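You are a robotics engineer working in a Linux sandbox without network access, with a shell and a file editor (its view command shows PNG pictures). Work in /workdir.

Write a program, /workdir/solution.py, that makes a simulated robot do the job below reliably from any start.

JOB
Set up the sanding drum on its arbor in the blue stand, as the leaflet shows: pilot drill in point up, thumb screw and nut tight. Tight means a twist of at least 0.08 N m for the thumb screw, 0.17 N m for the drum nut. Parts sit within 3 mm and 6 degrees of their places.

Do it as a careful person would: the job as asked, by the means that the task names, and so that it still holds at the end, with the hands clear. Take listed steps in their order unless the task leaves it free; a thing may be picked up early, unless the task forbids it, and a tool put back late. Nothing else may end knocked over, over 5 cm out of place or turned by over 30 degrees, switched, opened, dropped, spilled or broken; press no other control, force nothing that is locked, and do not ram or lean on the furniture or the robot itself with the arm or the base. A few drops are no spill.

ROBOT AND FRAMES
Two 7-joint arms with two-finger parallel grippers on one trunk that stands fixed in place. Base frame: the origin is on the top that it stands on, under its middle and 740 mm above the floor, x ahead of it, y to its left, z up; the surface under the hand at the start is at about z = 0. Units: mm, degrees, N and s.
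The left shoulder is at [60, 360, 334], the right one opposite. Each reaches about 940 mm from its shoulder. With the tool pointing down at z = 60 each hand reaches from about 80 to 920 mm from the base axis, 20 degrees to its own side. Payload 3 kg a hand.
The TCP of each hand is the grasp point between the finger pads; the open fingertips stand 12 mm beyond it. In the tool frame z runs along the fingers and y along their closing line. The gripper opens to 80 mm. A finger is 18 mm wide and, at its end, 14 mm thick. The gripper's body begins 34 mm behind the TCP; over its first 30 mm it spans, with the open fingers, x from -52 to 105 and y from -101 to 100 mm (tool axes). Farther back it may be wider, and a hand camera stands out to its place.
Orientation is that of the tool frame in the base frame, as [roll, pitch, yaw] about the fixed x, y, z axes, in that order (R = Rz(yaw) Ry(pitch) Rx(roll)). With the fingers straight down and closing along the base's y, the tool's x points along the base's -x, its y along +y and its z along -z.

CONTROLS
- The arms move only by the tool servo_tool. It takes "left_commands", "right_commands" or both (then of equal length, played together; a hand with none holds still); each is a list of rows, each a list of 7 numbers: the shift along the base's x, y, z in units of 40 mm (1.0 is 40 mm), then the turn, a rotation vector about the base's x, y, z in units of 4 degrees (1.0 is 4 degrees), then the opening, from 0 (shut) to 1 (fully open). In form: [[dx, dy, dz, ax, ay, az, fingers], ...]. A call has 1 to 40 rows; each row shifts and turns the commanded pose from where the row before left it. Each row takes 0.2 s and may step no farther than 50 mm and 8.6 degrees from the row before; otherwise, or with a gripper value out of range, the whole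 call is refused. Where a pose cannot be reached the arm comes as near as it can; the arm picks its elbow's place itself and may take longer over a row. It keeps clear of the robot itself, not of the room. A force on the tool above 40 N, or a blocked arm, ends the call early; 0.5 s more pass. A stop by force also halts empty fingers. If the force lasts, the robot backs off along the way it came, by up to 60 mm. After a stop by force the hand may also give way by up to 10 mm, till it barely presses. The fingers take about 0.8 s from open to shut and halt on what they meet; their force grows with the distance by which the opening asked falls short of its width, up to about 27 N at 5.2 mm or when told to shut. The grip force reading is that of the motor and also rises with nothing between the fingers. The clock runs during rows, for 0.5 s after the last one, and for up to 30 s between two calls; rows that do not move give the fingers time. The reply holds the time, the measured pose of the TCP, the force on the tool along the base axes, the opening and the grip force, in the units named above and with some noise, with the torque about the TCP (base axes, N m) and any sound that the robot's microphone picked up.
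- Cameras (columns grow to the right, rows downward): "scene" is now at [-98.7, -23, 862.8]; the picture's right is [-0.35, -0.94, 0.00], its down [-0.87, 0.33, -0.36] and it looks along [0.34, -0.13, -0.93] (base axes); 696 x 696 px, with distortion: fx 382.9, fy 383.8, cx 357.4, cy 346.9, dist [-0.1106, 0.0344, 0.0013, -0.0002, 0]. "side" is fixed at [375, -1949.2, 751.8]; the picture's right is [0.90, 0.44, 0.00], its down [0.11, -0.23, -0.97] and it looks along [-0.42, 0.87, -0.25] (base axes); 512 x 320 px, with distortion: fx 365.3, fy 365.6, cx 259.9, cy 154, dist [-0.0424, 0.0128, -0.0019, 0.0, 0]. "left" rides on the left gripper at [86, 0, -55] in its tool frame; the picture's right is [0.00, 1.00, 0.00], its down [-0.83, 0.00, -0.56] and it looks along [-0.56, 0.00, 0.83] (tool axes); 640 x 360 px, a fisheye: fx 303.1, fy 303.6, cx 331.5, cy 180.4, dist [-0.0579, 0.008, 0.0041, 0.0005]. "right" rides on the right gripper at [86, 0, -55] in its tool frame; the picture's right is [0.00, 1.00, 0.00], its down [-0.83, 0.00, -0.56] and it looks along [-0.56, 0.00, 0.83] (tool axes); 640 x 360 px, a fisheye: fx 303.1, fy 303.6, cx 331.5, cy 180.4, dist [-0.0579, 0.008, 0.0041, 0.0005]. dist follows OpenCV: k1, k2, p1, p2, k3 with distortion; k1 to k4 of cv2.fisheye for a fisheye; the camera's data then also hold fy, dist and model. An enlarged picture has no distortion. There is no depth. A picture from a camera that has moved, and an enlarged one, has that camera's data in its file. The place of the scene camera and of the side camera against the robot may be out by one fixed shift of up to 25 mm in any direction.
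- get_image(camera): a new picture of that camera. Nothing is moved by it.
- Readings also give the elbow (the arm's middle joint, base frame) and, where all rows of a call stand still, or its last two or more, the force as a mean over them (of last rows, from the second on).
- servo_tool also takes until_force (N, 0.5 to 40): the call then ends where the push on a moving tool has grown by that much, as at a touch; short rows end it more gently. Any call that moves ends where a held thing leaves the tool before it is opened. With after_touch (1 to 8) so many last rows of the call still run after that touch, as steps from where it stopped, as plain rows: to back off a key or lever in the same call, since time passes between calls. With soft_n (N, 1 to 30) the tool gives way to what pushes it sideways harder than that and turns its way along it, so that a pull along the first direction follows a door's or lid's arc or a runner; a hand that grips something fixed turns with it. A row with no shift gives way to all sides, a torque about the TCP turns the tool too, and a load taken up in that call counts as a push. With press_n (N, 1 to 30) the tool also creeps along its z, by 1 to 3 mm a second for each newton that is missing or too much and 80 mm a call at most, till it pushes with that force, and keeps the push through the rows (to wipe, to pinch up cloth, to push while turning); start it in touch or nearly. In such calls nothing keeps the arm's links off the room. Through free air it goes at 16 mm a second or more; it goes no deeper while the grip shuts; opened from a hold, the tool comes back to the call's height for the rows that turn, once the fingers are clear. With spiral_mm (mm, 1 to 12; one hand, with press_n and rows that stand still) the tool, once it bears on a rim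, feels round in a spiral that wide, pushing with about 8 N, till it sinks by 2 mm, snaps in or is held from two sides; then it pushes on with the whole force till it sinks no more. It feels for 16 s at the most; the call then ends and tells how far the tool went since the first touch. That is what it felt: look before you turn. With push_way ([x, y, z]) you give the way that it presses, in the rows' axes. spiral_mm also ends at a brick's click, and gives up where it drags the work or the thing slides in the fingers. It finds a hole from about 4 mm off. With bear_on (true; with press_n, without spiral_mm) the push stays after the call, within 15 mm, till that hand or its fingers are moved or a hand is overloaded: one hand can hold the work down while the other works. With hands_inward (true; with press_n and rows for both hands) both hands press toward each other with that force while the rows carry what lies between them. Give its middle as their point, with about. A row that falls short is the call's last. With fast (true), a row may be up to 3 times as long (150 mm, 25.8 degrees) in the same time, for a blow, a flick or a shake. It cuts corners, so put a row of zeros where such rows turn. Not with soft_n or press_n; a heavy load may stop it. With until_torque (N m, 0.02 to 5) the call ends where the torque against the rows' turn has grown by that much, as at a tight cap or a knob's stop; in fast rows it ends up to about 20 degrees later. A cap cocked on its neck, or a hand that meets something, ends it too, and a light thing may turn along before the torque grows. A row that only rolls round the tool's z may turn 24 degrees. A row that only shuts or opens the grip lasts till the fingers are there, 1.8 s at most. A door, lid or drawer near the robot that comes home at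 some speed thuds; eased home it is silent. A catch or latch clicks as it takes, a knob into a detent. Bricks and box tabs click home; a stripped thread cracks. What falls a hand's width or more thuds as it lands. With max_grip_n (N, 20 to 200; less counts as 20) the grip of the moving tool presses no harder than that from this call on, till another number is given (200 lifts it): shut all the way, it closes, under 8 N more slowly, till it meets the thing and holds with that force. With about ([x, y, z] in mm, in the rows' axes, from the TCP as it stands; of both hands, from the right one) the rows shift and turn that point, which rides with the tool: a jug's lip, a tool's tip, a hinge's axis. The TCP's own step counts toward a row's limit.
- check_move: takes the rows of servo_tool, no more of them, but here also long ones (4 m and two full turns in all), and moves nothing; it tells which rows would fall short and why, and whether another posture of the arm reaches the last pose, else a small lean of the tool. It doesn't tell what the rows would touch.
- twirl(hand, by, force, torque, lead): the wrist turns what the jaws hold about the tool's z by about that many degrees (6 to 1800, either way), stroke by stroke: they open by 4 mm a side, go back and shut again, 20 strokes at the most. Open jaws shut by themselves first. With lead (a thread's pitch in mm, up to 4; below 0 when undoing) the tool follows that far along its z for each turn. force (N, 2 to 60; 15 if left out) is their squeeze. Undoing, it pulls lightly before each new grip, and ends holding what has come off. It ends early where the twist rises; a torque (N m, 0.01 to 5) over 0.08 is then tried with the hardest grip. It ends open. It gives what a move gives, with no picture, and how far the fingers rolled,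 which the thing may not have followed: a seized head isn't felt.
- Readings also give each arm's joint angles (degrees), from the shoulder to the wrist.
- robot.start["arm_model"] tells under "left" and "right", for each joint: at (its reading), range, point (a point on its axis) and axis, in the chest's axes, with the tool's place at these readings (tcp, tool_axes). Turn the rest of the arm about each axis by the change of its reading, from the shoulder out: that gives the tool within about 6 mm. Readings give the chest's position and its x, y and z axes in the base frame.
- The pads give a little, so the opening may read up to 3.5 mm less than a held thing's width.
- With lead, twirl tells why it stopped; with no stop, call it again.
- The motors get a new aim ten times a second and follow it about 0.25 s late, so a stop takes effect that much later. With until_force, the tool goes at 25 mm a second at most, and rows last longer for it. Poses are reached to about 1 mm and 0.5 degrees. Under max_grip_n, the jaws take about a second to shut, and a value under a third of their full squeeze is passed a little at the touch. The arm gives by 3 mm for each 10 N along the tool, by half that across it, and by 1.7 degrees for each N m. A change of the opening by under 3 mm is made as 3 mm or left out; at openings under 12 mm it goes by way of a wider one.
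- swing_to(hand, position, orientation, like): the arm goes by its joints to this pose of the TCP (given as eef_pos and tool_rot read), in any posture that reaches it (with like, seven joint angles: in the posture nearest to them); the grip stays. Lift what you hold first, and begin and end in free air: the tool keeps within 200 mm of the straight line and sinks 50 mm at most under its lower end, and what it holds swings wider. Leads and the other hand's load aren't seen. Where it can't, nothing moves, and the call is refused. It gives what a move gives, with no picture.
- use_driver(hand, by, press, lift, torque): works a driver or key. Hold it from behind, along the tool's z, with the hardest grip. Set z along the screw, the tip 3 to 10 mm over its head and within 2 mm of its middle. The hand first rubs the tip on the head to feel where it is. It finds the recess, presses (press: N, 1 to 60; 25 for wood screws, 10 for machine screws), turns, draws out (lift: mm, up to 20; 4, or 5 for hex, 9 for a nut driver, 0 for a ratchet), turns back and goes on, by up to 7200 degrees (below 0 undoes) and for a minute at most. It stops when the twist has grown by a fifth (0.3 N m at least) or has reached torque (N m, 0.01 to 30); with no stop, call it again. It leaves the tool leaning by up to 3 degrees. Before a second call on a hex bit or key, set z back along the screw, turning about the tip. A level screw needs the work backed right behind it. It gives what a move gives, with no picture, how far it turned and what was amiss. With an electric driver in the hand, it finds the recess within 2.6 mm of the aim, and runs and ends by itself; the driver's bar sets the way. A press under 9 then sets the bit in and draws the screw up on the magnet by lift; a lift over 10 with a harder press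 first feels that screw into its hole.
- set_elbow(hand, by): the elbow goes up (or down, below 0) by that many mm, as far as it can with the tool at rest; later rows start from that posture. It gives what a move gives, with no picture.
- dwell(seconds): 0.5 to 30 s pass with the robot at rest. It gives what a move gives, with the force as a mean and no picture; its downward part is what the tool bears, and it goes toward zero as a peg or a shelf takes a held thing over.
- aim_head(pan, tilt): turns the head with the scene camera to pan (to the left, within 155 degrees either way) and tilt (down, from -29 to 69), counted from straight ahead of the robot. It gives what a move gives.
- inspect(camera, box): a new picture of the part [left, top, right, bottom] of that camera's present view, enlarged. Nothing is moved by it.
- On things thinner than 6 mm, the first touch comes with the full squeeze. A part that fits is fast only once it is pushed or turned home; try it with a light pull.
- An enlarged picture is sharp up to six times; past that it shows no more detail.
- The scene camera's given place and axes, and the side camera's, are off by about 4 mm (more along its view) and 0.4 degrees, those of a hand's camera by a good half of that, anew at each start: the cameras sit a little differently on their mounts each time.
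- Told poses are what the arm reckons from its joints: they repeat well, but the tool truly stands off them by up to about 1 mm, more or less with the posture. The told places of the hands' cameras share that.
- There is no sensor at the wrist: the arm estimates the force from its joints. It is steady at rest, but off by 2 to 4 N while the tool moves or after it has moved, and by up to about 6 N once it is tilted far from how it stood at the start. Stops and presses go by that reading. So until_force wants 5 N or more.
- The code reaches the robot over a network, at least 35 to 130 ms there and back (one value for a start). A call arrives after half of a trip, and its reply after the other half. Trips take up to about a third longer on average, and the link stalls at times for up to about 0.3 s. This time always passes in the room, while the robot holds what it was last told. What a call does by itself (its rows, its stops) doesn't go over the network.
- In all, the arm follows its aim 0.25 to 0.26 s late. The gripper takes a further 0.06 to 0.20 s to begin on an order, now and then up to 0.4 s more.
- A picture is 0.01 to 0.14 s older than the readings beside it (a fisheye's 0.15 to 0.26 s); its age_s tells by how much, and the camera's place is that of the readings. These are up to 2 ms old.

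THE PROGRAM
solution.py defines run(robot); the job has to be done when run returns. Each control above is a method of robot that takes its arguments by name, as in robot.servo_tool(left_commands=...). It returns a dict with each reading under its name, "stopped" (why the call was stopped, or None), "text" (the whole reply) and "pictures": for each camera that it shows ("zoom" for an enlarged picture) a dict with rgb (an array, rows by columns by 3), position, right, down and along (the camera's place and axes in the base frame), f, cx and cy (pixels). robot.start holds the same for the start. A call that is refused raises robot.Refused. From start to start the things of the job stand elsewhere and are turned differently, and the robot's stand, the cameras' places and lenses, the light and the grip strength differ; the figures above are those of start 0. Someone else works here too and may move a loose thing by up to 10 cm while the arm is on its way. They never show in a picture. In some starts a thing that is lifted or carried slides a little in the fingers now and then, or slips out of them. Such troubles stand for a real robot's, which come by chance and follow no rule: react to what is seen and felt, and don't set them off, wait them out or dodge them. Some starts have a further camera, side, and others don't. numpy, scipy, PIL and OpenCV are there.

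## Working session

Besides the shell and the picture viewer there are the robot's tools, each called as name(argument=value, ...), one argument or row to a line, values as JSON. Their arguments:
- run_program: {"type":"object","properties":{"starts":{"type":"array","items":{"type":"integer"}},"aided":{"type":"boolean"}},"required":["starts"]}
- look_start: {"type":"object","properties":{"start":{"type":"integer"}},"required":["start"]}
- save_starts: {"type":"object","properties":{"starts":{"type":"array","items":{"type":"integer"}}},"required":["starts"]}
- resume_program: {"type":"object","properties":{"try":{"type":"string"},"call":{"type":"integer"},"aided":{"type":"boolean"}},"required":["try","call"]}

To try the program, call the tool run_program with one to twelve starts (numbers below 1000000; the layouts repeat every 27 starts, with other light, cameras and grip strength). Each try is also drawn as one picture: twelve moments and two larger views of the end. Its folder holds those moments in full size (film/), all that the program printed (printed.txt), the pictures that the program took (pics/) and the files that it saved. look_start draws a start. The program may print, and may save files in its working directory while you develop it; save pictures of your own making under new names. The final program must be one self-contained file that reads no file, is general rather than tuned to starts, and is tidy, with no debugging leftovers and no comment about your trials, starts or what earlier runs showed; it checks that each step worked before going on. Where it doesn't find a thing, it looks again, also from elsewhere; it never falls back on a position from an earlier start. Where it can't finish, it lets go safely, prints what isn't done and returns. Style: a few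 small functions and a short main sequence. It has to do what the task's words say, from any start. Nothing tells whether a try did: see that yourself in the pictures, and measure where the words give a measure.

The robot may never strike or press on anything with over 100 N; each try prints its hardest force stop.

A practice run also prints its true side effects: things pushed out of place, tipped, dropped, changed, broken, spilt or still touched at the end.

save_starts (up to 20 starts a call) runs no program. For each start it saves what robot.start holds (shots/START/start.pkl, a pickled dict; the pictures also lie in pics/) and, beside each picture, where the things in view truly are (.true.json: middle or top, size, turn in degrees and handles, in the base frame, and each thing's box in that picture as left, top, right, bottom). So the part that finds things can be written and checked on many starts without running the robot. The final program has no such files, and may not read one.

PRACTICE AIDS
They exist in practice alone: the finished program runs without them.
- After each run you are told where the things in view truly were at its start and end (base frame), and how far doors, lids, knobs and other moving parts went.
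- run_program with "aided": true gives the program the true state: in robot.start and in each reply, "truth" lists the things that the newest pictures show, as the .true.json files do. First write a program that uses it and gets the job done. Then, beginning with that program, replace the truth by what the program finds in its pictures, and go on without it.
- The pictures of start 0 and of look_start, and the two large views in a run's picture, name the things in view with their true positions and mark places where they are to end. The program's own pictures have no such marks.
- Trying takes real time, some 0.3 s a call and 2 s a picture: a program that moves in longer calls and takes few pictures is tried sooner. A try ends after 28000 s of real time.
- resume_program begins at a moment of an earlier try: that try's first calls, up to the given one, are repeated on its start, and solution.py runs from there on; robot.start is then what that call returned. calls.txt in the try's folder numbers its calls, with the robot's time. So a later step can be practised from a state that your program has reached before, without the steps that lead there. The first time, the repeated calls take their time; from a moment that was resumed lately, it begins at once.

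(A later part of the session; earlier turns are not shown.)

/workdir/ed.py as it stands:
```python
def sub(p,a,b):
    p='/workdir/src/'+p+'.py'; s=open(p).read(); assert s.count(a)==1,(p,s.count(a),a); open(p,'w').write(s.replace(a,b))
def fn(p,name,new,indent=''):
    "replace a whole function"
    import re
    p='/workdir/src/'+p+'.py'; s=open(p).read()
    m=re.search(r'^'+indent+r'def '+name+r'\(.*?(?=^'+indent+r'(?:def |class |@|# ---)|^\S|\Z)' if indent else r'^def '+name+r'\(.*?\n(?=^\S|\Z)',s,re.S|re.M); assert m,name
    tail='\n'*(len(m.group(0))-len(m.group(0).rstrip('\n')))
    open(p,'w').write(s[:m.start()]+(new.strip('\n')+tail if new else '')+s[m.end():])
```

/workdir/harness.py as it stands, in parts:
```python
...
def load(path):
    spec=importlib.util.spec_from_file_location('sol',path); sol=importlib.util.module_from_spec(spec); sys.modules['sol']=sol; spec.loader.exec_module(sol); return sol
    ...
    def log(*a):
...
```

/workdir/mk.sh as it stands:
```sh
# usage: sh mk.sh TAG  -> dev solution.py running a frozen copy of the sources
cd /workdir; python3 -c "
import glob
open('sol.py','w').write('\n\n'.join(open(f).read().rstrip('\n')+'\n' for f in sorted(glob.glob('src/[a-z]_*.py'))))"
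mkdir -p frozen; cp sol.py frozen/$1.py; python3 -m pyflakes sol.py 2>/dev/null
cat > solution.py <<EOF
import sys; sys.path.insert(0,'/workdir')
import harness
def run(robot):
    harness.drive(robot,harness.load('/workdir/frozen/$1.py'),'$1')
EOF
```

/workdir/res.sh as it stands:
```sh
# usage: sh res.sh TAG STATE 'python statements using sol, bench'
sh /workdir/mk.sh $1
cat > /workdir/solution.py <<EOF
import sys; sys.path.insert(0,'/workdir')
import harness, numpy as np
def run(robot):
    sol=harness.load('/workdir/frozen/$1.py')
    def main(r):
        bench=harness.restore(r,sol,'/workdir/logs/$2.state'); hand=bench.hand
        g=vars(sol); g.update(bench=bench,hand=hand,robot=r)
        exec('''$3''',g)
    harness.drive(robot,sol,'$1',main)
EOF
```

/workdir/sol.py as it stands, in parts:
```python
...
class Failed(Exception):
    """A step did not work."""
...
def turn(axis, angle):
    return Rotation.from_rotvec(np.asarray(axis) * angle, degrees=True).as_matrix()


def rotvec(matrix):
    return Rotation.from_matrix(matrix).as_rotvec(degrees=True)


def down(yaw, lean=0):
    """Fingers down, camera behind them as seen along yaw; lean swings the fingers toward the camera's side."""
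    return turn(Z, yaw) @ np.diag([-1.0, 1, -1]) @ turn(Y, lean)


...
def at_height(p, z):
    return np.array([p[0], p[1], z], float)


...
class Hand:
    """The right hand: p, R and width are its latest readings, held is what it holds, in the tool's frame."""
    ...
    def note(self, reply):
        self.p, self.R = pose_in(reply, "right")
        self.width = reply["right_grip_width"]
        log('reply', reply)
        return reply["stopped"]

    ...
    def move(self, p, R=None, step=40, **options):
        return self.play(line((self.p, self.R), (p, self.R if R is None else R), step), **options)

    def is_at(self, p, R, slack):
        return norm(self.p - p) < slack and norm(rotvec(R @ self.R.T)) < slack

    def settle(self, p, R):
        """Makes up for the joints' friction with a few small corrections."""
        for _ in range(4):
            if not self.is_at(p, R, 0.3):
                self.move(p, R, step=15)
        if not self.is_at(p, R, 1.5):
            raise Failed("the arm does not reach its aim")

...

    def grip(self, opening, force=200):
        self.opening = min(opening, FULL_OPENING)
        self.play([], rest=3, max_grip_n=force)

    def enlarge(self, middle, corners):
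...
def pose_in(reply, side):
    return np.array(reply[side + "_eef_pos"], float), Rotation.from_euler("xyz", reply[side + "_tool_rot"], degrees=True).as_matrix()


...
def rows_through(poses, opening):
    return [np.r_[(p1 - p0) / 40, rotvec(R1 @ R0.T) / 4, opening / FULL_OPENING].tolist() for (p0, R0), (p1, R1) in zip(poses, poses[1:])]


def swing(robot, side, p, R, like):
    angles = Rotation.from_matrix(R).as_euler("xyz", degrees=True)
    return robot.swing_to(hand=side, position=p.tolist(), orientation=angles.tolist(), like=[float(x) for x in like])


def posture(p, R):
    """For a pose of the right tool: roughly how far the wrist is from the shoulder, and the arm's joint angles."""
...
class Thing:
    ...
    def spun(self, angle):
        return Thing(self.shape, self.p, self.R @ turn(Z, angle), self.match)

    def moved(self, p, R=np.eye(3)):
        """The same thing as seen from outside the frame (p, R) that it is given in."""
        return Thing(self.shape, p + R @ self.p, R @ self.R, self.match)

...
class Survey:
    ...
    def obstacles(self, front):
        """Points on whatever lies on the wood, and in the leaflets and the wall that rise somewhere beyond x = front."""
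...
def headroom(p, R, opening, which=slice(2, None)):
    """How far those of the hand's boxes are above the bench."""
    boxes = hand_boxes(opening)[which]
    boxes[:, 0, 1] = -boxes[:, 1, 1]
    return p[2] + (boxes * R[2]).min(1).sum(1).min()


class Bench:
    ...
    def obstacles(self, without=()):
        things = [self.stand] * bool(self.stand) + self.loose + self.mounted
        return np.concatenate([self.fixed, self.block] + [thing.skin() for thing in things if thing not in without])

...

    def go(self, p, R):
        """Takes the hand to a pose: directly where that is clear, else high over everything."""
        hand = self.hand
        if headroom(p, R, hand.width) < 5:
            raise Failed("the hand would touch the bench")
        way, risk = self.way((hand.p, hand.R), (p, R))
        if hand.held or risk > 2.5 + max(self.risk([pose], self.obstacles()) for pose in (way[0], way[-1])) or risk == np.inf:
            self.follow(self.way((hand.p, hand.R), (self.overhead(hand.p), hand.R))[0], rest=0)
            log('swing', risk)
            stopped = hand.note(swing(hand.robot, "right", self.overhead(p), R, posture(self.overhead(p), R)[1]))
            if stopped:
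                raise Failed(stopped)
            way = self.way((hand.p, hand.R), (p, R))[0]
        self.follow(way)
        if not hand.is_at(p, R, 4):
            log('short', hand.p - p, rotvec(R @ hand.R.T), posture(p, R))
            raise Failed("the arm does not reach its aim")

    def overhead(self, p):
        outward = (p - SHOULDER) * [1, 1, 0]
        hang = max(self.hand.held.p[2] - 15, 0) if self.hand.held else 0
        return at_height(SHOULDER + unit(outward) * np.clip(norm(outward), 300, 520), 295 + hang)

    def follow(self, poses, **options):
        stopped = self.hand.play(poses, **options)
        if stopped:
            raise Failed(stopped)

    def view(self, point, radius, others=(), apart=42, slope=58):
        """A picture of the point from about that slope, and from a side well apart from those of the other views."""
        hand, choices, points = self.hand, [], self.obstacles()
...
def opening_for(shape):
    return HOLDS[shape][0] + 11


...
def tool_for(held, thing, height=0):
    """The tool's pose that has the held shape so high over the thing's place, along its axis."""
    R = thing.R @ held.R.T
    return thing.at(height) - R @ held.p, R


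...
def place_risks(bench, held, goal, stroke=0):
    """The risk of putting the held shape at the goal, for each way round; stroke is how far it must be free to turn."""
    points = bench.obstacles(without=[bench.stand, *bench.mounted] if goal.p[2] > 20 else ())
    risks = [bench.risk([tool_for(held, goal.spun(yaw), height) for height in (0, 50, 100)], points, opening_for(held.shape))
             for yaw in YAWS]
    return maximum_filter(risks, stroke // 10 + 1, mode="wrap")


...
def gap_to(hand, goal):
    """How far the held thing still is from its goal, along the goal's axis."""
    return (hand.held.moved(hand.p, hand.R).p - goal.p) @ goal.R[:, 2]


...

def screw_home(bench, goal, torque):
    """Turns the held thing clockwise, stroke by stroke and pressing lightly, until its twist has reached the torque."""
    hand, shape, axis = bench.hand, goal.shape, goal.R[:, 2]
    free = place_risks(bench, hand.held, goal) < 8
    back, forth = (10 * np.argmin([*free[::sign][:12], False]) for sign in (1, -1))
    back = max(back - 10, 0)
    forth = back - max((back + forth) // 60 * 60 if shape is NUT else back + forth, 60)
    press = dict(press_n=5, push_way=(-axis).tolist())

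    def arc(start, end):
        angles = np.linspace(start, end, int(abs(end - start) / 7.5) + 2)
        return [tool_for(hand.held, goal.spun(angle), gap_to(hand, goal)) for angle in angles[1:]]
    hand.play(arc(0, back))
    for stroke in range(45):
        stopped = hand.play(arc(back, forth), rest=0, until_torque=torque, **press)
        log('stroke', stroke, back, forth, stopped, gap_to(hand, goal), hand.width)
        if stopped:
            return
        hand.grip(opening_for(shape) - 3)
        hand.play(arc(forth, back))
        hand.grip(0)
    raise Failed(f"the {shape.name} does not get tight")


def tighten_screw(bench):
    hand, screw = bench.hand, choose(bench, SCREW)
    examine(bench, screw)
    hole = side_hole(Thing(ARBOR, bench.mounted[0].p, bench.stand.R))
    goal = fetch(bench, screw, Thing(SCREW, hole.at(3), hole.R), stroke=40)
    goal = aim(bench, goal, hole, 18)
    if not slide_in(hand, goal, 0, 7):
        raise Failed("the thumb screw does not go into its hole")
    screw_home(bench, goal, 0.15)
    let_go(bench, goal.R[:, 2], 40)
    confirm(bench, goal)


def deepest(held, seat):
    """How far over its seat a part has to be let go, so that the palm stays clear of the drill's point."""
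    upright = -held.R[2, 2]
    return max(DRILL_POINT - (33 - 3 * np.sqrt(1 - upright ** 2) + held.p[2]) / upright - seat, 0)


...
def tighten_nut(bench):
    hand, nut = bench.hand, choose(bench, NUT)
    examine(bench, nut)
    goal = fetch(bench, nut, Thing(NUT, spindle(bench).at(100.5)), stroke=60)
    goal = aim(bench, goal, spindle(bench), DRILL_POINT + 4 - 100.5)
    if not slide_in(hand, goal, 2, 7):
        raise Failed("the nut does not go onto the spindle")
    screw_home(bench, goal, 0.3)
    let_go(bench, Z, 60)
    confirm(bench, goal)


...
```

```bash
cd /workdir && grep -v "found\|swing" logs/a6_*.txt | cut -c1-200
```

```text
174s c1 v-1 STEP tighten_screw
180s c5 v1 examined <screw [305.   10.1  22.4] t0.6 m0.64 err[0.  0.2 0.4] T(t0 y90)>
180s c5 v1 plan thumb screw 6.61 0.00
183s c7 v2 last look <screw [304.9   9.9  22.4] t0.6 m0.58 err[-0.  -0.   0.4] T(t0 y90)> [-0.08 -0.26  0.  ]
191s c12 v2 short -0.52 F [-0.3  1.3  2.4] M [-0.11 -0.14 -0.09]
193s c13 v2 gripped 16.70 [-0.7  0.  26. ]
193s c14 v3 in hand <screw [305.4   9.5  22.4] t0.3 m0.30 err[ 0.4 -0.5  0.4] T(t0 y90)> [ 0.42 -0.37  0.  ] [ 0.05 -0.42  0.  ] bias [-1.24 -0.01  0.99] w 16.70
195s c15 v3 place risks 2.60 270 3
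203s c19 v4 in hand <screw [ 355.3 -163.7   97.6] t90.6 m0.47 err[-0.  -0.7  1.5] T(t90 y134)> [0.68 0.43 0.12] [-0.05  0.36 -0.  ] bias [-1.24 -0.01  0.99] w 16.70
203s c20 v5 holder <hole [ 354.8 -134.6   97.5] t90.0 m0.47 err[-0.2  0.4  0.5] T(t0 y-92)> [-0.06  0.    0.94]
209s c24 v5 stopped stopped in row 9 (right hand): the force on the tool changed by as much as  [ 354.3 -167.4   97.9] F [ 0.  -2.2 -1.6] M [-0.13 -0.07  0.15]
209s c24 v5 slid 3.67 F [ 0.  -2.2 -1.6] M [-0.13 -0.07  0.15]
214s c26 v5 stroke 0 30 -30 None 3.17 17.00 F [ 1.3 -4.   1. ] M [-0.06 -0.01  0.24]
224s c30 v5 stopped stopped in row 9 (right hand): the torque grew by the amount asked; the com [ 354.5 -163.7   97.3] F [ 0.2  0.2 -1.7] M [-0.04 -0.22  0.21]
224s c30 v5 stroke 1 30 -30 stopped in row 9 (right hand): the torque grew by the amount asked; the commanded pose is now the measured one -0.03 17.30 F [ 0.2  0.2 -1.7] M [-0.04 -0.22  0.21]
239s c38 v7 confirm <screw [ 354.7 -140.7   96.7] t90.0 m0.55 err[-0.6  0.3 -0.2] T(t90 y179)> [-0.13 -3.09 -0.7 ]
239s c38 v7 STEP stack wide washer 58.50
246s c42 v9 examined <washer [396.  136.7  -0. ] t0.8 m0.51 err[ 0.   0.7 -0.5] T(t0 y81)>
246s c42 v9 plan wide washer 0.36 0.00
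252s c44 v10 last look <washer [396.2 136.8   0. ] t0.0 m0.51 err[ 0.2  0.8 -0.5] T(t0 y81)> [0.14 0.16 0.  ]
260s c49 v10 short -0.29 F [-1.4  0.4  5.4] M [-0.06 -0.13 -0.1 ]
263s c51 v10 gripped 45.90 [ 0.28  0.   12.1 ]
263s c52 v11 in hand <washer [396.5 137.3   0. ] t0.1 m0.45 err[ 0.5  0.3 -0.5] T(t0 y81)> [ 0.3  -0.43  0.  ] [ 0.02 -0.11  0.  ] bias [-0.82 -0.    0.63] w 45.90
265s c53 v11 place risks 0.00 0 29
Traceback (most recent call last):
  File "/workdir/harness.py", line 50, in drive
    try: (main or sol.run)(R())
         ~~~~~~~~~~~~~~~~~^^^^^
  File "solution.py", line 8, in main
    exec('''tighten_screw(bench); [stack(bench,*a) for a in STACK]; tighten_nut(bench)''',g)
    ~~~~^^^^^^^^^^^^^^^^^^^^^^^^^^^^^^^^^^^^^^^^^^^^^^^^^^^^^^^^^^^^^^^^^^^^^^^^^^^^^^^^^^^^
  File "<string>", line 1, in <module>
  File "/workdir/harness.py", line 60, in g
    sol.log('STEP',name,*[getattr(x,'name',x) for x in a if not callable(x)]); return f(bench,*a,**k)
                                                                                      ~^^^^^^^^^^^^^^
  File "/workdir/frozen/a6.py", line 1012, in stack
    goal = aim(bench, goal.moved(spindle(bench).at(seat) - goal.p), spindle(bench), DRILL_POINT + 4 - seat)
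  File "/workdir/frozen/a6.py", line 863, in aim
    bench.go(p - 25 * unit(R[:, 0] * [1, 1, 0]) * goal.R[2, 2], R)
    ~~~~~~~~^^^^^^^^^^^^^^^^^^^^^^^^^^^^^^^^^^^^^^^^^^^^^^^^^^^^^^
  File "/workdir/frozen/a6.py", line 558, in go
  File "/workdir/harness.py", line 23, in g
    S['calls']+=1; r=f(**kw)
                     ~^^^^^^
267s c55 v11 END real 124 cpu 5
```

```bash
cd /workdir && ls runs/024_start2 runs/024_start2/* | head -30; tail -4 runs/024_start2/calls.txt | cut -c1-400; cat kin.py | head -60
```

```text
runs/024_start2/calls.txt
runs/024_start2/film.png
runs/024_start2/printed.txt
runs/024_start2/solution.py

runs/024_start2:
calls.txt
film
film.png
pics
printed.txt
solution.py

runs/024_start2/film:
00_125s.png
01_133s.png
02_149s.png
03_158s.png
04_167s.png
05_177s.png
06_197s.png
07_209s.png
08_224s.png
09_236s.png
10_267s.png
11_267s.png

runs/024_start2/pics:
127_zoom.json
127_zoom.png
153 262.7 s servo_tool
154 262.9 s inspect
155 265.1 s servo_tool
156 267.2 s servo_tool
import numpy as np
from scipy.spatial.transform import Rotation as Ro
def skew(a): return np.array([[0,-a[2],a[1]],[a[2],0,-a[0]],[-a[1],a[0],0]])
class Arm:
    def __init__(s,start,h):
        m=start['arm_model'][h]; c=np.array(start['chest position']); s.h=h
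        s.at=np.array(m['at']); s.lim=np.array(m['range']); s.pt=np.array(m['point'])+c
        s.ax=np.array(m['axis']); s.ax/=np.linalg.norm(s.ax,axis=1)[:,None]
        s.tcp=np.array(m['tcp'])+c; s.R=Ro.from_matrix(np.array(m['tool_axes']).T).as_matrix()
        s.K=np.array([skew(a) for a in s.ax]); s.K2=s.K@s.K
    def fk(s,q):
        q=np.atleast_2d(q); n=len(q); t=np.radians(q-s.at)
        R=np.tile(np.eye(3),(n,1,1)); p=np.zeros((n,3)); P=[];A=[]
        for j in range(7):
            P.append(R@s.pt[j]+p); A.append(R@s.ax[j])
            Rj=np.eye(3)+np.sin(t[:,j,None,None])*s.K[j]+(1-np.cos(t[:,j,None,None]))*s.K2[j]
            R=R@Rj; p=P[-1]-R@s.pt[j]
        return R@s.tcp+p,R@s.R,np.stack(P,1),np.stack(A,1)
    def ik(s,p,R,q,it=60,margin=3):
        q=np.array(q,float)
        for i in range(it):
            pe,Re,P,A=s.fk(q)
            e=np.hstack([(p-pe)/300,Ro.from_matrix(R@Re.transpose(0,2,1)).as_rotvec()])
            J=np.concatenate([np.cross(A,pe[:,None]-P)/300,A],2).transpose(0,2,1)
            for k in range(2):
                dq=(J.transpose(0,2,1)@np.linalg.solve(J@J.transpose(0,2,1)+1e-3*np.eye(6),e[...,None]))[...,0]
                stuck=((q<=s.lim[:,0]+margin)&(dq<0))|((q>=s.lim[:,1]-margin)&(dq>0))
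                J=J*~stuck[:,None,:]
            dq=np.degrees(dq); dq/=np.maximum(1,np.abs(dq).max(1,keepdims=True)/25)
            q=np.clip(q+dq,s.lim[:,0]+margin,s.lim[:,1]-margin)
        return q,np.linalg.norm(e,axis=1)<0.003
```

View /workdir/runs/024_start2/film.png

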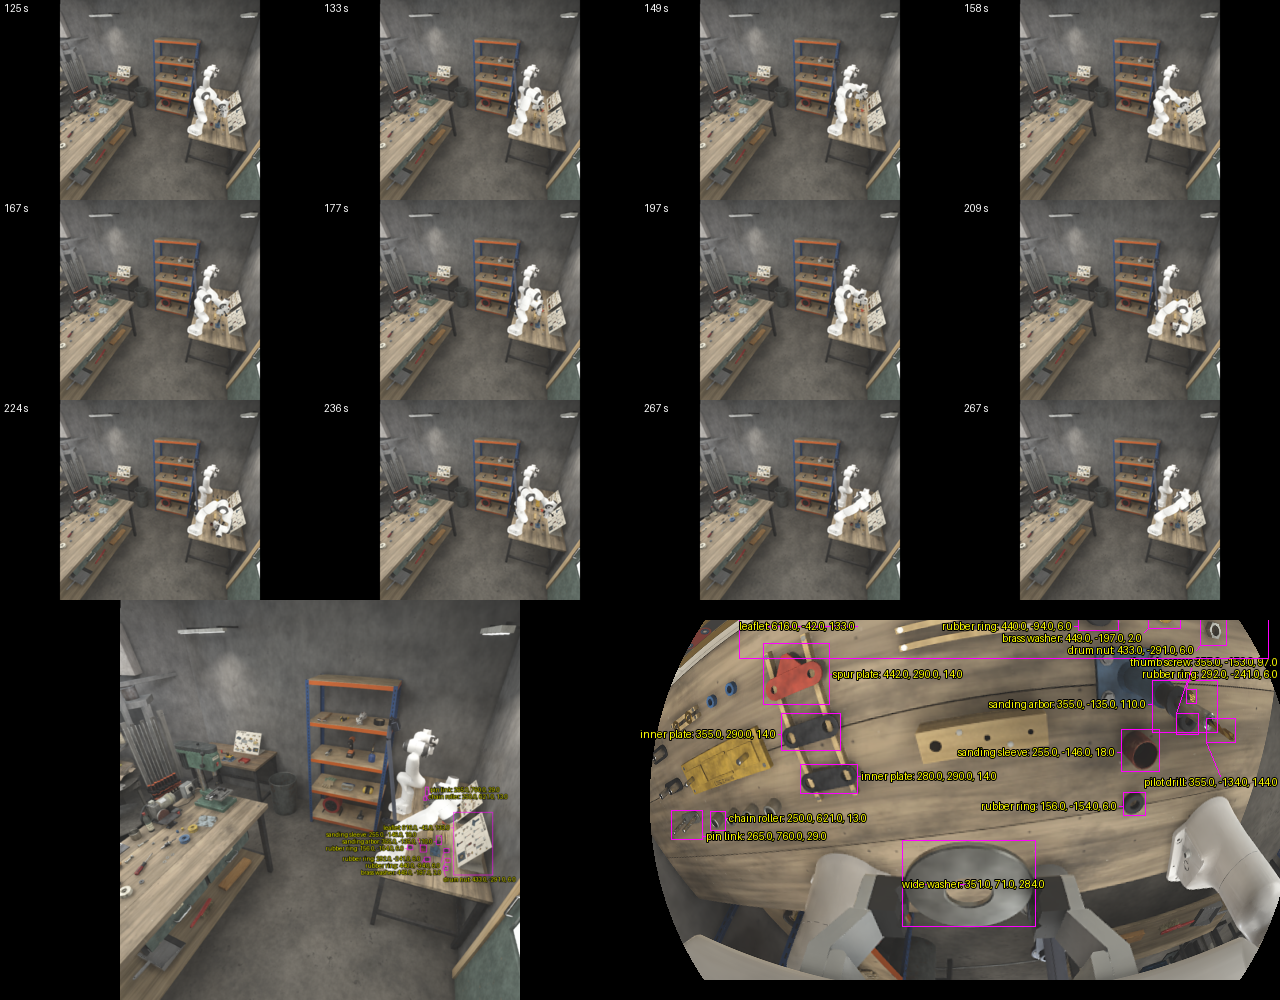

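```bash
cd /workdir && cat > solution.py <<'EOF'
import sys; sys.path.insert(0,'/workdir')
import harness, numpy as np
def run(robot):
    sol=harness.load('/workdir/sol.py')
    r=robot.dwell(seconds=0.5); print(r['right_joint angles'],r['right_eef_pos'],r['right_tool_rot'])
    p,R=sol.pose_in(r,'right'); print(sol.posture(p,R))
    for yaw in (0,180,90,-90,45):
        P=np.array([355.,-135,295]); R=sol.down(yaw); like=sol.posture(P,R)[1]
        try:
            r=sol.swing(robot,'right',P,R,like); print(yaw,np.round(like),r['right_joint angles'],r['t'])
        except robot.Refused as e: print(yaw,np.round(like),e)
EOF
```

```text
(no output)
```

resume_program(
  try="024_start2",
  call=156,
)

```text
start 2: the program ran to its end; ended at 290 s after 6 calls; force stops 0; side effects: sa plate is still touched; picture: runs/025_start2/film.png
truly, at the start (base frame, mm): sanding arbor middle [275.0, -83.0, 55.0], turned 160.0 degrees; pilot drill middle [305.0, 60.0, 59.0], turned 90.0 degrees; wide washer middle [396.0, 136.0, 2.0], turned 81.0 degrees; rubber ring middle [292.0, -241.0, 6.0], turned -49.0 degrees; rubber ring middle [156.0, -154.0, 6.0], turned 82.0 degrees; rubber ring middle [440.0, -94.0, 6.0], turned 6.0 degrees; sanding sleeve middle [255.0, -146.0, 18.0], turned -97.0 degrees; brass washer middle [449.0, -197.0, 2.0], turned 118.0 degrees; thumb screw middle [305.0, 10.0, 34.0], turned 90.0 degrees; drum nut middle [433.0, -291.0, 6.0], turned -2.0 degrees; leaflet middle [616.0, -42.0, 133.0], turned -89.0 degrees; spur plate middle [442.0, 290.0, 14.0], turned -90.0 degrees; inner plate middle [355.0, 290.0, 14.0], turned -90.0 degrees
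truly, at the end (base frame, mm): sanding arbor middle [355.0, -135.0, 110.0], turned -91.0 degrees; pilot drill middle [355.0, -134.0, 144.0], turned 92.0 degrees; wide washer middle [355.0, -135.0, 284.0], turned -44.0 degrees; rubber ring middle [292.0, -241.0, 6.0], turned -49.0 degrees; rubber ring middle [156.0, -154.0, 6.0], turned 82.0 degrees; rubber ring middle [440.0, -94.0, 6.0], turned 6.0 degrees; sanding sleeve middle [255.0, -146.0, 18.0], turned -97.0 degrees; brass washer middle [449.0, -197.0, 2.0], turned 118.0 degrees; thumb screw middle [355.0, -153.0, 97.0], turned 179.0 degrees; drum nut middle [433.0, -291.0, 6.0], turned -2.0 degrees; leaflet middle [616.0, -42.0, 133.0], turned -89.0 degrees; pin link middle [265.0, 760.0, 29.0], turned -90.0 degrees; chain roller middle [250.0, 621.0, 13.0], turned 90.0 degrees
[-32.9, 36.1, 97.5, 124.6, -39.5, 66.7, -85.7] [351.0, 70.6, 294.9] [-180.0, 0.0, -9.9]
(np.float64(463.20945622758614), [np.float64(55.949124884481165), 0, 0, 140, np.float64(2.8708223343824153e-15), 70, np.float64(-114.15087511551884)])
0 [ 37.   0.   0. 140.   0.  70.  37.] [35.9, -28.7, 1.3, 153.0, 1.1, 56.0, 36.3] 273.4
180 [  37.    0.    0.  140.    0.   70. -143.] [39.1, -28.9, -1.7, 153.3, -1.1, 55.7, -141.6] 278.4
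90 [ 37.   0.   0. 140.   0.  70. -53.] [35.7, -28.9, 1.6, 153.2, 1.1, 55.8, -53.7] 281.4
-90 [ 37.   0.   0. 140.   0.  70. 127.] [0.6, -35.3, 35.7, 152.4, 22.9, 59.6, 108.6] 286.0
45 [ 37.   0.   0. 140.   0.  70.  -8.] [36.3, -29.1, 1.1, 153.4, 0.5, 55.5, -7.9] 289.5
```

```bash
cd /workdir && cat > /tmp/e.py <<'EOF'
import sys; sys.path.insert(0,'/workdir')
from ed import *
sub('a_base','''        self.width = reply["right_grip_width"]
''','''        self.width, self.torque = reply["right_grip_width"], np.array(reply["right_ft_torque"])
''')
fn('a_base','play','''
    def play(self, steps, rest=2, start=None, **options):
        """Runs through poses and openings, and stands for so many rows; tells why it was stopped, if it was."""
        rows, pose = [], start or (self.p, self.R)
        for step in (*steps, *[None] * rest):
            if np.isscalar(step):
                self.opening = min(step, FULL_OPENING)
            before, pose = pose, step if isinstance(step, tuple) else pose
            rows += rows_through([before, pose], self.opening)
        for first in range(0, len(rows), 40):
            stopped = self.note(self.robot.servo_tool(right_commands=rows[first:first + 40], **options))
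            if stopped:
                log('stopped', stopped[:75], self.p)
                return stopped
''','    ')
fn('a_base','grip','''
    def grip(self, opening, force=200):
        self.play([opening], max_grip_n=force)
''','    ')
fn('d_bench','go','''
    def go(self, p, R):
        """Takes the hand to a pose: directly where that is clear, else high over everything."""
        hand = self.hand
        if headroom(p, R, hand.width) < 5:
            raise Failed("the hand would touch the bench")
        way, risk = self.way((hand.p, hand.R), (p, R))
        if hand.held or risk > 2.5 + max(self.risk([pose], self.obstacles()) for pose in (way[0], way[-1])) or risk == np.inf:
            self.follow(self.way((hand.p, hand.R), (self.overhead(hand.p), hand.R))[0], rest=0)
            self.cross(self.overhead(p), R)
            way = self.way((hand.p, hand.R), (p, R))[0]
        self.follow(way)
        if not hand.is_at(p, R, 4):
            log('short', hand.p - p, rotvec(R @ hand.R.T), posture(p, R))
            raise Failed("the arm does not reach its aim")

    def cross(self, p, R):
        """Swings the arm into an easy posture at a pose overhead, if need be by way of the bench's middle."""
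        hand = self.hand
        for via in ([], [(at_height((400, -250), p[2] + 60), down(20))], [((hand.p + p) / 2 + 80 * Z, down(110))]):
            try:
                for pose in (*via, (p, R)):
                    stopped = hand.note(swing(hand.robot, "right", *pose, posture(*pose)[1]))
                    if stopped:
                        raise Failed(stopped)
                return
            except hand.robot.Refused:
                log('REFUSED', hand.p, p, posture(p, R)[1])
        raise Failed("the arm finds no way to its aim")
''','    ')
fn('f_steps','screw_home','''
def screw_home(bench, goal, lowest, torque):
    """Turns the held thing clockwise, stroke by stroke and pushing lightly, until its twist has reached the torque."""
    hand, shape, height = bench.hand, goal.shape, gap_to(bench.hand, goal)
    free = place_risks(bench, hand.held, goal) < 9
    back, forth = (10 * max(np.argmin([*np.roll(free, -(sign < 0))[::sign][:10], False]) - 1, 2) for sign in (1, -1))
    forth = back - max((back + forth) // 60 * 60, 60) if shape is NUT else -forth

    def arc(start, end, height):
        return [tool_for(hand.held, goal.spun(angle), height) for angle in np.linspace(start, end, int(abs(end - start) / 7.5) + 2)]
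    hand.play(arc(0, back, height))
    for stroke in range(60):
        first, last = arc(back, forth, height)[0], arc(back, forth, height)[-1]
        slack = hand.torque
        stopped = hand.play([*arc(back, forth, height - 1.5), last], rest=0, start=first, until_torque=torque)
        log('stroke', stroke, back, forth, bool(stopped), gap_to(hand, goal), hand.width, (hand.torque - slack) @ goal.R[:, 2], hand.held.moved(hand.p, hand.R).p - goal.p)
        if stopped:
            return
        height = max(height - 0.5, lowest)
        hand.play([opening_for(shape) - 3, *arc(forth, back, height), 0], rest=0, start=last)
    raise Failed(f"the {shape.name} does not get tight")
''')
sub('f_steps','screw_home(bench, goal, 0.15)','screw_home(bench, goal, 2, 0.15)')
sub('f_steps','screw_home(bench, goal, 0.3)','screw_home(bench, goal, deepest(hand.held, 100.5), 0.3)')
EOF
python3 /tmp/e.py; sh res.sh a7 a5_x355_c29 'tighten_screw(bench); [stack(bench,*a) for a in STACK]; tighten_nut(bench)'
cat > lg.sh <<'EOF'
# usage: sh lg.sh LOG [extra grep -v pattern]
grep -v "found\|swing\|^ *[~^]*$\|^    \|${2:-zzzz}" /workdir/logs/$1.txt | sed 's/stopped stopped in row/stop/; s/ (right hand)//; s/the force on the tool//; s/  */ /g' | cut -c1-${W:-170}
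EOF
```

```text
(no output)
```

resume_program(
  try="023_start2",
  call=102,
  aided=true,
)

```text
start 2: the program ran to its end; ended at 315 s after 70 calls; force stops 0; side effects: sa plate is still touched; picture: runs/026_start2/film.png
truly, at the start (base frame, mm): sanding arbor middle [275.0, -83.0, 55.0], turned 160.0 degrees; pilot drill middle [305.0, 60.0, 59.0], turned 90.0 degrees; wide washer middle [396.0, 136.0, 2.0], turned 81.0 degrees; rubber ring middle [292.0, -241.0, 6.0], turned -49.0 degrees; rubber ring middle [156.0, -154.0, 6.0], turned 82.0 degrees; rubber ring middle [440.0, -94.0, 6.0], turned 6.0 degrees; sanding sleeve middle [255.0, -146.0, 18.0], turned -97.0 degrees; brass washer middle [449.0, -197.0, 2.0], turned 118.0 degrees; thumb screw middle [305.0, 10.0, 34.0], turned 90.0 degrees; drum nut middle [433.0, -291.0, 6.0], turned -2.0 degrees; leaflet middle [616.0, -42.0, 133.0], turned -89.0 degrees; spur plate middle [442.0, 290.0, 14.0], turned -90.0 degrees; inner plate middle [355.0, 290.0, 14.0], turned -90.0 degrees
truly, at the end (base frame, mm): sanding arbor middle [355.0, -135.0, 110.0], turned -92.0 degrees; pilot drill middle [355.0, -134.0, 144.0], turned 98.0 degrees; wide washer middle [351.0, 71.0, 283.0], turned 81.0 degrees; rubber ring middle [292.0, -241.0, 6.0], turned -49.0 degrees; rubber ring middle [156.0, -154.0, 6.0], turned 82.0 degrees; rubber ring middle [440.0, -94.0, 6.0], turned 6.0 degrees; sanding sleeve middle [255.0, -146.0, 18.0], turned -97.0 degrees; brass washer middle [449.0, -197.0, 2.0], turned 118.0 degrees; thumb screw middle [354.0, -152.0, 97.0], turned -2.0 degrees; drum nut middle [433.0, -291.0, 6.0], turned -2.0 degrees; leaflet middle [616.0, -42.0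, 133.0], turned -89.0 degrees; inner plate middle [355.0, 290.0, 14.0], turned -90.0 degrees; inner plate middle [280.0, 290.0, 14.0], turned -90.0 degrees; spur plate middle [442.0, 290.0, 14.0], turned -90.0 degrees; pin link middle [265.0, 760.0, 29.0], turned -90.0 degrees; chain roller middle [250.0, 621.0, 13.0], turned 90.0 degrees
^^^^^^^^^^^^^^^^^^^^^^^^^^^^^^^^
  File "/workdir/frozen/a7.py", line 560, in go
    self.cross(self.overhead(p), R)
    ~~~~~~~~~~^^^^^^^^^^^^^^^^^^^^^
  File "/workdir/frozen/a7.py", line 579, in cross
    raise Failed("the arm finds no way to its aim")
sol.Failed: the arm finds no way to its aim

/workdir/logs/a7_x354
```

```bash
cd /workdir && sh lg.sh a7_x354 "examined\|last look\|short\|place risks"
```

```text
174s c1 v-1 STEP tighten_screw
180s c5 v1 plan thumb screw 6.66 0.00
192s c13 v2 gripped 16.70 [-0.16 0. 26.35]
192s c14 v3 in hand <screw [305.1 9.6 22.3] t0.3 m0.31 err[ 0.1 -0.4 0.3] T(t0 y90)> [ 0.75 -0.25 -0. ] [ 0.1 -0.39 0. ] bias [-1.28 -0.01 1.03] w 16.70
202s c19 v4 in hand <screw [ 354.3 -163.7 96.8] t90.3 m0.47 err[ 0.1 -0.7 1.8] T(t90 y85)> [ 0.71 -0.07 -0.14] [ 0.02 -0.07 -0. ] bias [-1.28 -0.01 1.03] w 16.70
202s c20 v5 holder <hole [ 354.7 -134.6 97.7] t90.0 m0.46 err[-0.3 0.4 0.7] T(t0 y-92)> [-0.19 0. 1.23]
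210s c25 v5 stop 8: changed by as much as [ 354.7 -167.9 96.9] F [ 2.2 -2.2 -1.2] M [-0.11 -0.12 0.56]
210s c25 v5 slid 4.07 F [ 2.2 -2.2 -1.2] M [-0.11 -0.12 0.56]
216s c27 v5 stroke 0 30 -30 False 4.00 17.00 0.05 [-0.2 -4. -0.45] F [ 5. -0.1 -1.2] M [ 0.1 -0.12 0.33]
223s c29 v5 stroke 1 30 -30 False 3.11 17.00 0.01 [ 0.12 -3.11 0.17] F [ 3.1 1.1 -0.9] M [-0.16 -0.17 0.17]
230s c31 v5 stroke 2 30 -30 False 2.80 16.70 0.05 [-0.08 -2.8 0.25] F [ 3.5 0.4 -1.6] M [ 0.03 -0.13 0.11]
238s c33 v5 stroke 3 30 -30 False 1.90 17.00 -0.16 [ 0.07 -1.9 -0.28] F [ 4.4 -0.4 -0.8] M [-0.07 0.04 0.33]
245s c35 v5 stroke 4 30 -30 False 1.90 16.70 0.08 [ 0.25 -1.9 0.52] F [ 3.5 0.7 -2.2] M [-0.06 -0.13 0.35]
252s c37 v5 stroke 5 30 -30 False 1.50 16.70 0.05 [-0.07 -1.5 -0.05] F [ 3.3 1. -1.6] M [-0.01 -0.19 0.14]
258s c39 v5 stroke 6 30 -30 False 1.30 17.00 -0.08 [ 0.02 -1.3 0.22] F [ 3.7 1.9 -0.8] M [-0.09 -0.15 0.27]
266s c41 v5 stroke 7 30 -30 False 1.39 16.70 -0.03 [ 0.35 -1.4 0.28] F [ 3.4 0.6 -1.3] M [ 0.13 -0.12 0.19]
273s c43 v5 stroke 8 30 -30 False 1.80 17.00 0.01 [ 0.28 -1.8 0.55] F [ 3.5 0.1 -1.7] M [ 0.03 -0.13 0.26]
279s c45 v5 stop 6: the torque grew by the amount asked; the com [ 354. -165. 96.4] F [ 1.7 -0.4 -1.7] M [-0.07 -0.27 0.41]
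279s c45 v5 stroke 9 30 -30 True 1.19 17.00 0.23 [-0.47 -1.19 0.14] F [ 1.7 -0.4 -1.7] M [-0.07 -0.27 0.41]
288s c51 v7 confirm <screw [ 354.8 -139.4 96.7] t90.1 m0.60 err[ 0.5 0.6 -0.3] T(t90 y-2)> [ 0.12 -1.84 -1.02]
288s c51 v7 STEP stack wide washer 58.50
296s c55 v9 plan wide washer 0.19 0.00
307s c62 v10 stop 7: changed by as much as [396.4 137.3 12.6] F [0.3 0. 1.6] M [-0.06 -0.15 0.01]
310s c64 v10 gripped 45.60 [ 0.22 0. 13.4 ]
310s c65 v11 in hand <washer [396.6 137.6 -0. ] t0.1 m0.46 err[ 0.6 0.6 -0.5] T(t0 y81)> [-0.17 -0.26 -0. ] [-0. -0.07 -0. ] bias [-0.79 -0. 0.62] w 45.60
314s c68 v11 REFUSED [351.3 70.8 295.3] [ 330.15 -130.46 295. ] [40.48 0 0 140 -0.26 70 -129.42]
314s c69 v11 REFUSED [351.3 70.8 295.3] [ 330.15 -130.46 295. ] [40.48 0 0 140 -0.26 70 -129.42]
314s c70 v11 REFUSED [351.3 70.8 295.3] [ 330.15 -130.46 295. ] [40.48 0 0 140 -0.26 70 -129.42]
Traceback (most recent call last):
 File "/workdir/harness.py", line 50, in drive
 File "solution.py", line 8, in main
 File "<string>", line 1, in <module>
 File "/workdir/harness.py", line 60, in g
 File "/workdir/frozen/a7.py", line 1024, in stack
 File "/workdir/frozen/a7.py", line 877, in aim
 File "/workdir/frozen/a7.py", line 560, in go
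 File "/workdir/frozen/a7.py", line 579, in cross
sol.Failed: the arm finds no way to its aim
314s c70 v11 END real 214 cpu 5
```

```bash
cd /workdir && tail -3 runs/026_start2/calls.txt; cat > solution.py <<'EOF'
import sys; sys.path.insert(0,'/workdir')
import harness, numpy as np
def run(robot):
    sol=harness.load('/workdir/sol.py')
    r=robot.start; print(r['right_joint angles'],r['right_eef_pos'],r['right_tool_rot'],r['right_elbow'])
    for P,yaw,d in (([330,-130,295],170,0),([400,-250,355],20,0),([330,-130,295],170,1),([400,-250,355],20,0),([355,-135,295],170,0),([355,-135,295],0,0),([330,-130,295],170,0)):
        if d: r=robot.dwell(seconds=0.5); print(r['right_joint angles'])
        P=np.array(P,float); R=sol.down(yaw); like=sol.posture(P,R)[1]
        try:
            r=sol.swing(robot,'right',P,R,like); print(yaw,np.round(like),r['right_joint angles'],r['t'])
        except robot.Refused as e: print(yaw,np.round(like),e)
EOF
```

```text
167 310.0 s inspect
168 312.2 s servo_tool
169 314.4 s servo_tool
```

resume_program(
  try="026_start2",
  call=169,
)

```text
start 2: the program ran to its end; ended at 337 s after 8 calls; force stops 0; side effects: sa plate is still touched; picture: runs/027_start2/film.png
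truly, at the start (base frame, mm): sanding arbor middle [275.0, -83.0, 55.0], turned 160.0 degrees; pilot drill middle [305.0, 60.0, 59.0], turned 90.0 degrees; wide washer middle [396.0, 136.0, 2.0], turned 81.0 degrees; rubber ring middle [292.0, -241.0, 6.0], turned -49.0 degrees; rubber ring middle [156.0, -154.0, 6.0], turned 82.0 degrees; rubber ring middle [440.0, -94.0, 6.0], turned 6.0 degrees; sanding sleeve middle [255.0, -146.0, 18.0], turned -97.0 degrees; brass washer middle [449.0, -197.0, 2.0], turned 118.0 degrees; thumb screw middle [305.0, 10.0, 34.0], turned 90.0 degrees; drum nut middle [433.0, -291.0, 6.0], turned -2.0 degrees; leaflet middle [616.0, -42.0, 133.0], turned -89.0 degrees; spur plate middle [442.0, 290.0, 14.0], turned -90.0 degrees; inner plate middle [355.0, 290.0, 14.0], turned -90.0 degrees
truly, at the end (base frame, mm): sanding arbor middle [355.0, -135.0, 110.0], turned -92.0 degrees; pilot drill middle [355.0, -134.0, 144.0], turned 98.0 degrees; wide washer middle [330.0, -130.0, 283.0], turned 81.0 degrees; rubber ring middle [292.0, -241.0, 6.0], turned -49.0 degrees; rubber ring middle [156.0, -154.0, 6.0], turned 82.0 degrees; rubber ring middle [440.0, -94.0, 6.0], turned 6.0 degrees; sanding sleeve middle [255.0, -146.0, 18.0], turned -97.0 degrees; brass washer middle [449.0, -197.0, 2.0], turned 118.0 degrees; thumb screw middle [354.0, -152.0, 97.0], turned -2.0 degrees; drum nut middle [433.0, -291.0, 6.0], turned -2.0 degrees; leaflet middle [616.0, -42.0, 133.0], turned -89.0 degrees; pin link middle [265.0, 760.0, 29.0], turned -90.0 degrees; chain roller middle [250.0, 621.0, 13.0], turned 90.0 degrees
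[-33.3, 34.3, 97.4, 124.7, -37.9, 65.9, -86.6] [351.2, 70.5, 295.5] [179.8, -0.1, -10.0] [246.9, -385.0, 600.9]
170 [  40.    0.    0.  140.    0.   70. -130.] it found no way there; nothing moved
20 [ 18.   0.   0. 140.   0.  70.  -2.] it found no way there; nothing moved
[-33.2, 34.4, 97.3, 124.7, -37.9, 65.9, -86.6]
170 [  40.    0.    0.  140.    0.   70. -130.] [40.5, -32.2, -0.2, 155.7, 0.1, 56.6, -129.8] 319.6
20 [ 18.   0.   0. 140.   0.  70.  -2.] [17.4, -35.5, 0.4, 148.9, 0.4, 66.4, -2.7] 323.4
170 [  37.    0.    0.  140.    0.   70. -133.] [38.1, -29.1, -0.8, 153.4, -0.3, 55.6, -132.1] 327.3
0 [ 37.   0.   0. 140.   0.  70.  37.] [35.5, -29.0, 1.8, 153.3, 1.1, 55.5, 36.2] 332.1
170 [  40.    0.    0.  140.    0.   70. -130.] [40.9, -32.3, -0.4, 155.7, -0.4, 56.5, -129.0] 336.8
```

```bash
cd /workdir && cat > /tmp/e.py <<'EOF'
import sys; sys.path.insert(0,'/workdir')
from ed import *
fn('d_bench','cross','''
    def cross(self, p, R):
        """Swings the arm into an easy posture at a pose overhead, if need be by way of the bench's middle."""
        hand = self.hand
        for via in ([], [], [(at_height((400, -250), p[2] + 60), down(20))]):
            try:
                for pose in (*via, (p, R)):
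                    stopped = hand.note(swing(hand.robot, "right", *pose, posture(*pose)[1]))
                    if stopped:
                        raise Failed(stopped)
                return
            except hand.robot.Refused:
                log('REFUSED', hand.p, p, posture(p, R)[1])
                hand.note(hand.robot.dwell(seconds=1))
        raise Failed("the arm finds no way to its aim")
''','    ')
EOF
python3 /tmp/e.py; sh mk.sh a8; cat > solution.py <<'EOF'
import sys; sys.path.insert(0,'/workdir')
import harness, numpy as np
np.set_printoptions(precision=2,suppress=True,linewidth=200)
def run(robot):
    sol=harness.load('/workdir/sol.py'); out=open('/workdir/o1.txt','w',buffering=1)
    hand=sol.Hand(robot); hand.opening=0
    hand.grip(26)
    P=np.array([354.4,-167.,96.9]); R0=sol.down(-90,90)
    print('R0',R0.round(1),hand.R.round(2),hand.p,file=out)
    def pose(a,d=0): return (P+d*sol.Y, sol.turn(sol.Y,a)@R0)
    def arc(a,b,d=0): return [pose(x,d) for x in np.linspace(a,b,9)]
    hand.settle(*pose(-30))
    def still():
        r=robot.dwell(seconds=0.5); return np.array(r['right_ft_torque'])[1]
    print('still',np.array([still() for _ in range(8)]),file=out)
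    for k in range(24):
        hand.grip(0); t0=still()
        s=hand.play(arc(-30,30),rest=0,start=pose(-30),until_torque=0.15); t1=hand.torque[1]; t2=still()
        a=sol.rotvec(hand.R@R0.T)[1]; w=hand.width; p=hand.p.copy()
        hand.grip(26); t3=still()
        print(k,bool(s),round(a),w,p,t0,t1,t2,t3,file=out)
        hand.move(*pose(-30)); hand.settle(*pose(-30))
EOF
```

```text
(no output)
```

resume_program(
  try="026_start2",
  call=147,
)

```text
start 2: the program ran to its end; ended at 637 s after 264 calls; force stops 0; side effects: none; picture: runs/028_start2/film.png
truly, at the start (base frame, mm): sanding arbor middle [275.0, -83.0, 55.0], turned 160.0 degrees; pilot drill middle [305.0, 60.0, 59.0], turned 90.0 degrees; wide washer middle [396.0, 136.0, 2.0], turned 81.0 degrees; rubber ring middle [292.0, -241.0, 6.0], turned -49.0 degrees; rubber ring middle [156.0, -154.0, 6.0], turned 82.0 degrees; rubber ring middle [440.0, -94.0, 6.0], turned 6.0 degrees; sanding sleeve middle [255.0, -146.0, 18.0], turned -97.0 degrees; brass washer middle [449.0, -197.0, 2.0], turned 118.0 degrees; thumb screw middle [305.0, 10.0, 34.0], turned 90.0 degrees; drum nut middle [433.0, -291.0, 6.0], turned -2.0 degrees; leaflet middle [616.0, -42.0, 133.0], turned -89.0 degrees; spur plate middle [442.0, 290.0, 14.0], turned -90.0 degrees; inner plate middle [355.0, 290.0, 14.0], turned -90.0 degrees
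truly, at the end (base frame, mm): sanding arbor middle [355.0, -135.0, 110.0], turned -90.0 degrees; pilot drill middle [355.0, -134.0, 144.0], turned 101.0 degrees; wide washer middle [396.0, 136.0, 2.0], turned 81.0 degrees; rubber ring middle [292.0, -241.0, 6.0], turned -49.0 degrees; rubber ring middle [156.0, -154.0, 6.0], turned 82.0 degrees; rubber ring middle [440.0, -94.0, 6.0], turned 6.0 degrees; sanding sleeve middle [255.0, -146.0, 18.0], turned -97.0 degrees; thumb screw middle [355.0, -150.0, 97.0], turned 0.0 degrees; drum nut middle [433.0, -291.0, 6.0], turned -2.0 degrees; leaflet middle [616.0, -42.0, 133.0], turned -89.0 degrees; pin link middle [265.0, 760.0, 29.0], turned -90.0 degrees; chain roller middle [250.0, 621.0, 13.0], turned 90.0 degrees
```

```bash
cd /workdir && cat o1.txt
```

```text
R0 [[-0.  1. -0.]
 [ 0.  0.  1.]
 [ 1.  0. -0.]] [[-0.03  1.    0.02]
 [ 0.   -0.02  1.  ]
 [ 1.    0.03 -0.  ]] [ 354.  -165.1   96.4]
still [-0.19 -0.18 -0.18 -0.18 -0.19 -0.18 -0.18 -0.18]
0 False 30 17.0 [ 354.9 -166.9   97.3] -0.17 -0.27 -0.26 -0.27
1 True -18 17.0 [ 354.3 -167.1   96.9] -0.13 -0.25 -0.25 -0.24
2 False 30 17.0 [ 354.6 -166.9   97. ] -0.16 -0.18 -0.19 -0.18
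3 False 30 17.0 [ 354.6 -166.9   97. ] -0.08 -0.08 -0.07 -0.07
4 False 30 17.0 [ 354.3 -166.2   97. ] -0.19 -0.14 -0.12 -0.13
5 False 30 17.0 [ 355.  -166.5   97.5] -0.2 -0.26 -0.25 -0.25
6 True -12 17.0 [ 354.1 -167.    97.4] -0.08 -0.11 -0.11 -0.11
7 False 30 17.0 [ 354.4 -166.3   97.1] -0.19 -0.09 -0.08 -0.07
8 True -20 17.0 [ 354.4 -167.1   96.7] -0.01 -0.09 -0.09 -0.08
9 False 30 17.0 [ 354.8 -167.1   97.4] -0.23 -0.02 -0.02 -0.01
10 True 9 17.0 [ 354.2 -167.2   97.2] -0.2 0.02 0.05 -0.03
11 True -26 17.0 [ 354.3 -167.    97.2] -0.04 -0.03 -0.01 -0.1
12 True -18 17.0 [ 354.1 -167.6   97.5] -0.1 -0.21 -0.17 -0.23
13 True -27 16.7 [ 354.5 -167.5   97.2] -0.06 -0.15 -0.14 -0.19
14 True -19 16.7 [ 354.7 -167.9   97.1] -0.14 0.07 0.09 -0.02
15 True -26 17.0 [ 354.6 -167.9   97. ] -0.07 -0.09 -0.07 -0.13
16 True -26 17.0 [ 354.6 -166.9   97. ] -0.02 -0.15 -0.14 -0.18
17 True -23 16.5 [ 354.8 -167.2   97.1] -0.09 -0.06 -0.03 -0.13
18 True -25 17.0 [ 354.7 -166.4   96.6] -0.01 -0.03 -0.03 -0.08
19 True -10 17.0 [ 354.8 -167.4   96.6] -0.17 0.01 0.05 -0.03
20 True -26 17.0 [ 354.8 -167.    97.2] -0.09 -0.16 -0.14 -0.21
21 True -22 16.7 [ 354.6 -167.3   96.7] -0.16 -0.16 -0.15 -0.1
22 True -26 17.0 [ 354.8 -166.2   97.2] -0.14 -0.01 -0.01 -0.05
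23 True 18 17.0 [ 354.5 -167.6   97.3] -0.18 -0.09 -0.06 -0.06
```

```bash
cd /workdir && python3 - <<'EOF'
s=open('solution.py').read()
s=s[:s.index("    hand=sol.Hand")]+'''    hand=sol.Hand(robot); hand.opening=26
    P=np.array([354.4,-167.,96.9]); R0=sol.down(-90,90)
    def pose(a,d=0): return (P+d*sol.Y, sol.turn(sol.Y,a)@R0)
    def arc(a,b,d=0,n=9): return [pose(x,d) for x in np.linspace(a,b,n)]
    def still():
        r=robot.dwell(seconds=0.5); return np.array(r['right_ft_torque'])[1]
    for k,(b,n) in enumerate([(30,9),(30,9),(-20,9),(-20,3),(0,20),(30,9)]):
        hand.grip(0); t0=still()
        s=hand.play(arc(-30,b,0,n),rest=0,start=pose(-30)); t1=hand.torque[1]; t2=still(); t22=still()
        a=sol.rotvec(hand.R@R0.T)[1]; w=hand.width; p=hand.p.copy(); f=robot.dwell(seconds=0.5)['right_finger_force']
        hand.grip(26); t3=still()
        print(k,bool(s),round(a,1),w,f,p,t0,t1,t2,t22,t3,file=out)
        hand.move(*pose(-30)); hand.settle(*pose(-30))
    for T in (0.12,0.2,0.3):
        r=robot.twirl(hand='right',by=60,force=27,torque=T,lead=0.8); print(r['stopped'],r.get('fingers rolled'),r['text'][:420].replace('\\n',' | '),file=out)
        hand.note(r); hand.move(*pose(-30)); hand.settle(*pose(-30))
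'''
open('solution.py','w').write(s)
EOF
```

```text
(no output)
```

resume_program(
  try="028_start2",
  call=411,
)

```text
start 2: the program ran to its end; ended at 783 s after 88 calls; force stops 0; side effects: none; picture: runs/029_start2/film.png
truly, at the start (base frame, mm): sanding arbor middle [275.0, -83.0, 55.0], turned 160.0 degrees; pilot drill middle [305.0, 60.0, 59.0], turned 90.0 degrees; wide washer middle [396.0, 136.0, 2.0], turned 81.0 degrees; rubber ring middle [292.0, -241.0, 6.0], turned -49.0 degrees; rubber ring middle [156.0, -154.0, 6.0], turned 82.0 degrees; rubber ring middle [440.0, -94.0, 6.0], turned 6.0 degrees; sanding sleeve middle [255.0, -146.0, 18.0], turned -97.0 degrees; brass washer middle [449.0, -197.0, 2.0], turned 118.0 degrees; thumb screw middle [305.0, 10.0, 34.0], turned 90.0 degrees; drum nut middle [433.0, -291.0, 6.0], turned -2.0 degrees; leaflet middle [616.0, -42.0, 133.0], turned -89.0 degrees; spur plate middle [442.0, 290.0, 14.0], turned -90.0 degrees; inner plate middle [355.0, 290.0, 14.0], turned -90.0 degrees
truly, at the end (base frame, mm): sanding arbor middle [355.0, -135.0, 110.0], turned -90.0 degrees; pilot drill middle [355.0, -134.0, 144.0], turned 103.0 degrees; wide washer middle [396.0, 136.0, 2.0], turned 81.0 degrees; rubber ring middle [292.0, -241.0, 6.0], turned -49.0 degrees; rubber ring middle [156.0, -154.0, 6.0], turned 82.0 degrees; rubber ring middle [440.0, -94.0, 6.0], turned 6.0 degrees; sanding sleeve middle [255.0, -146.0, 18.0], turned -97.0 degrees; thumb screw middle [355.0, -150.0, 97.0], turned 1.0 degrees; drum nut middle [433.0, -291.0, 6.0], turned -2.0 degrees; leaflet middle [616.0, -42.0, 133.0], turned -89.0 degrees; pin link middle [265.0, 760.0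, 29.0], turned -90.0 degrees; chain roller middle [250.0, 621.0, 13.0], turned 90.0 degrees
```

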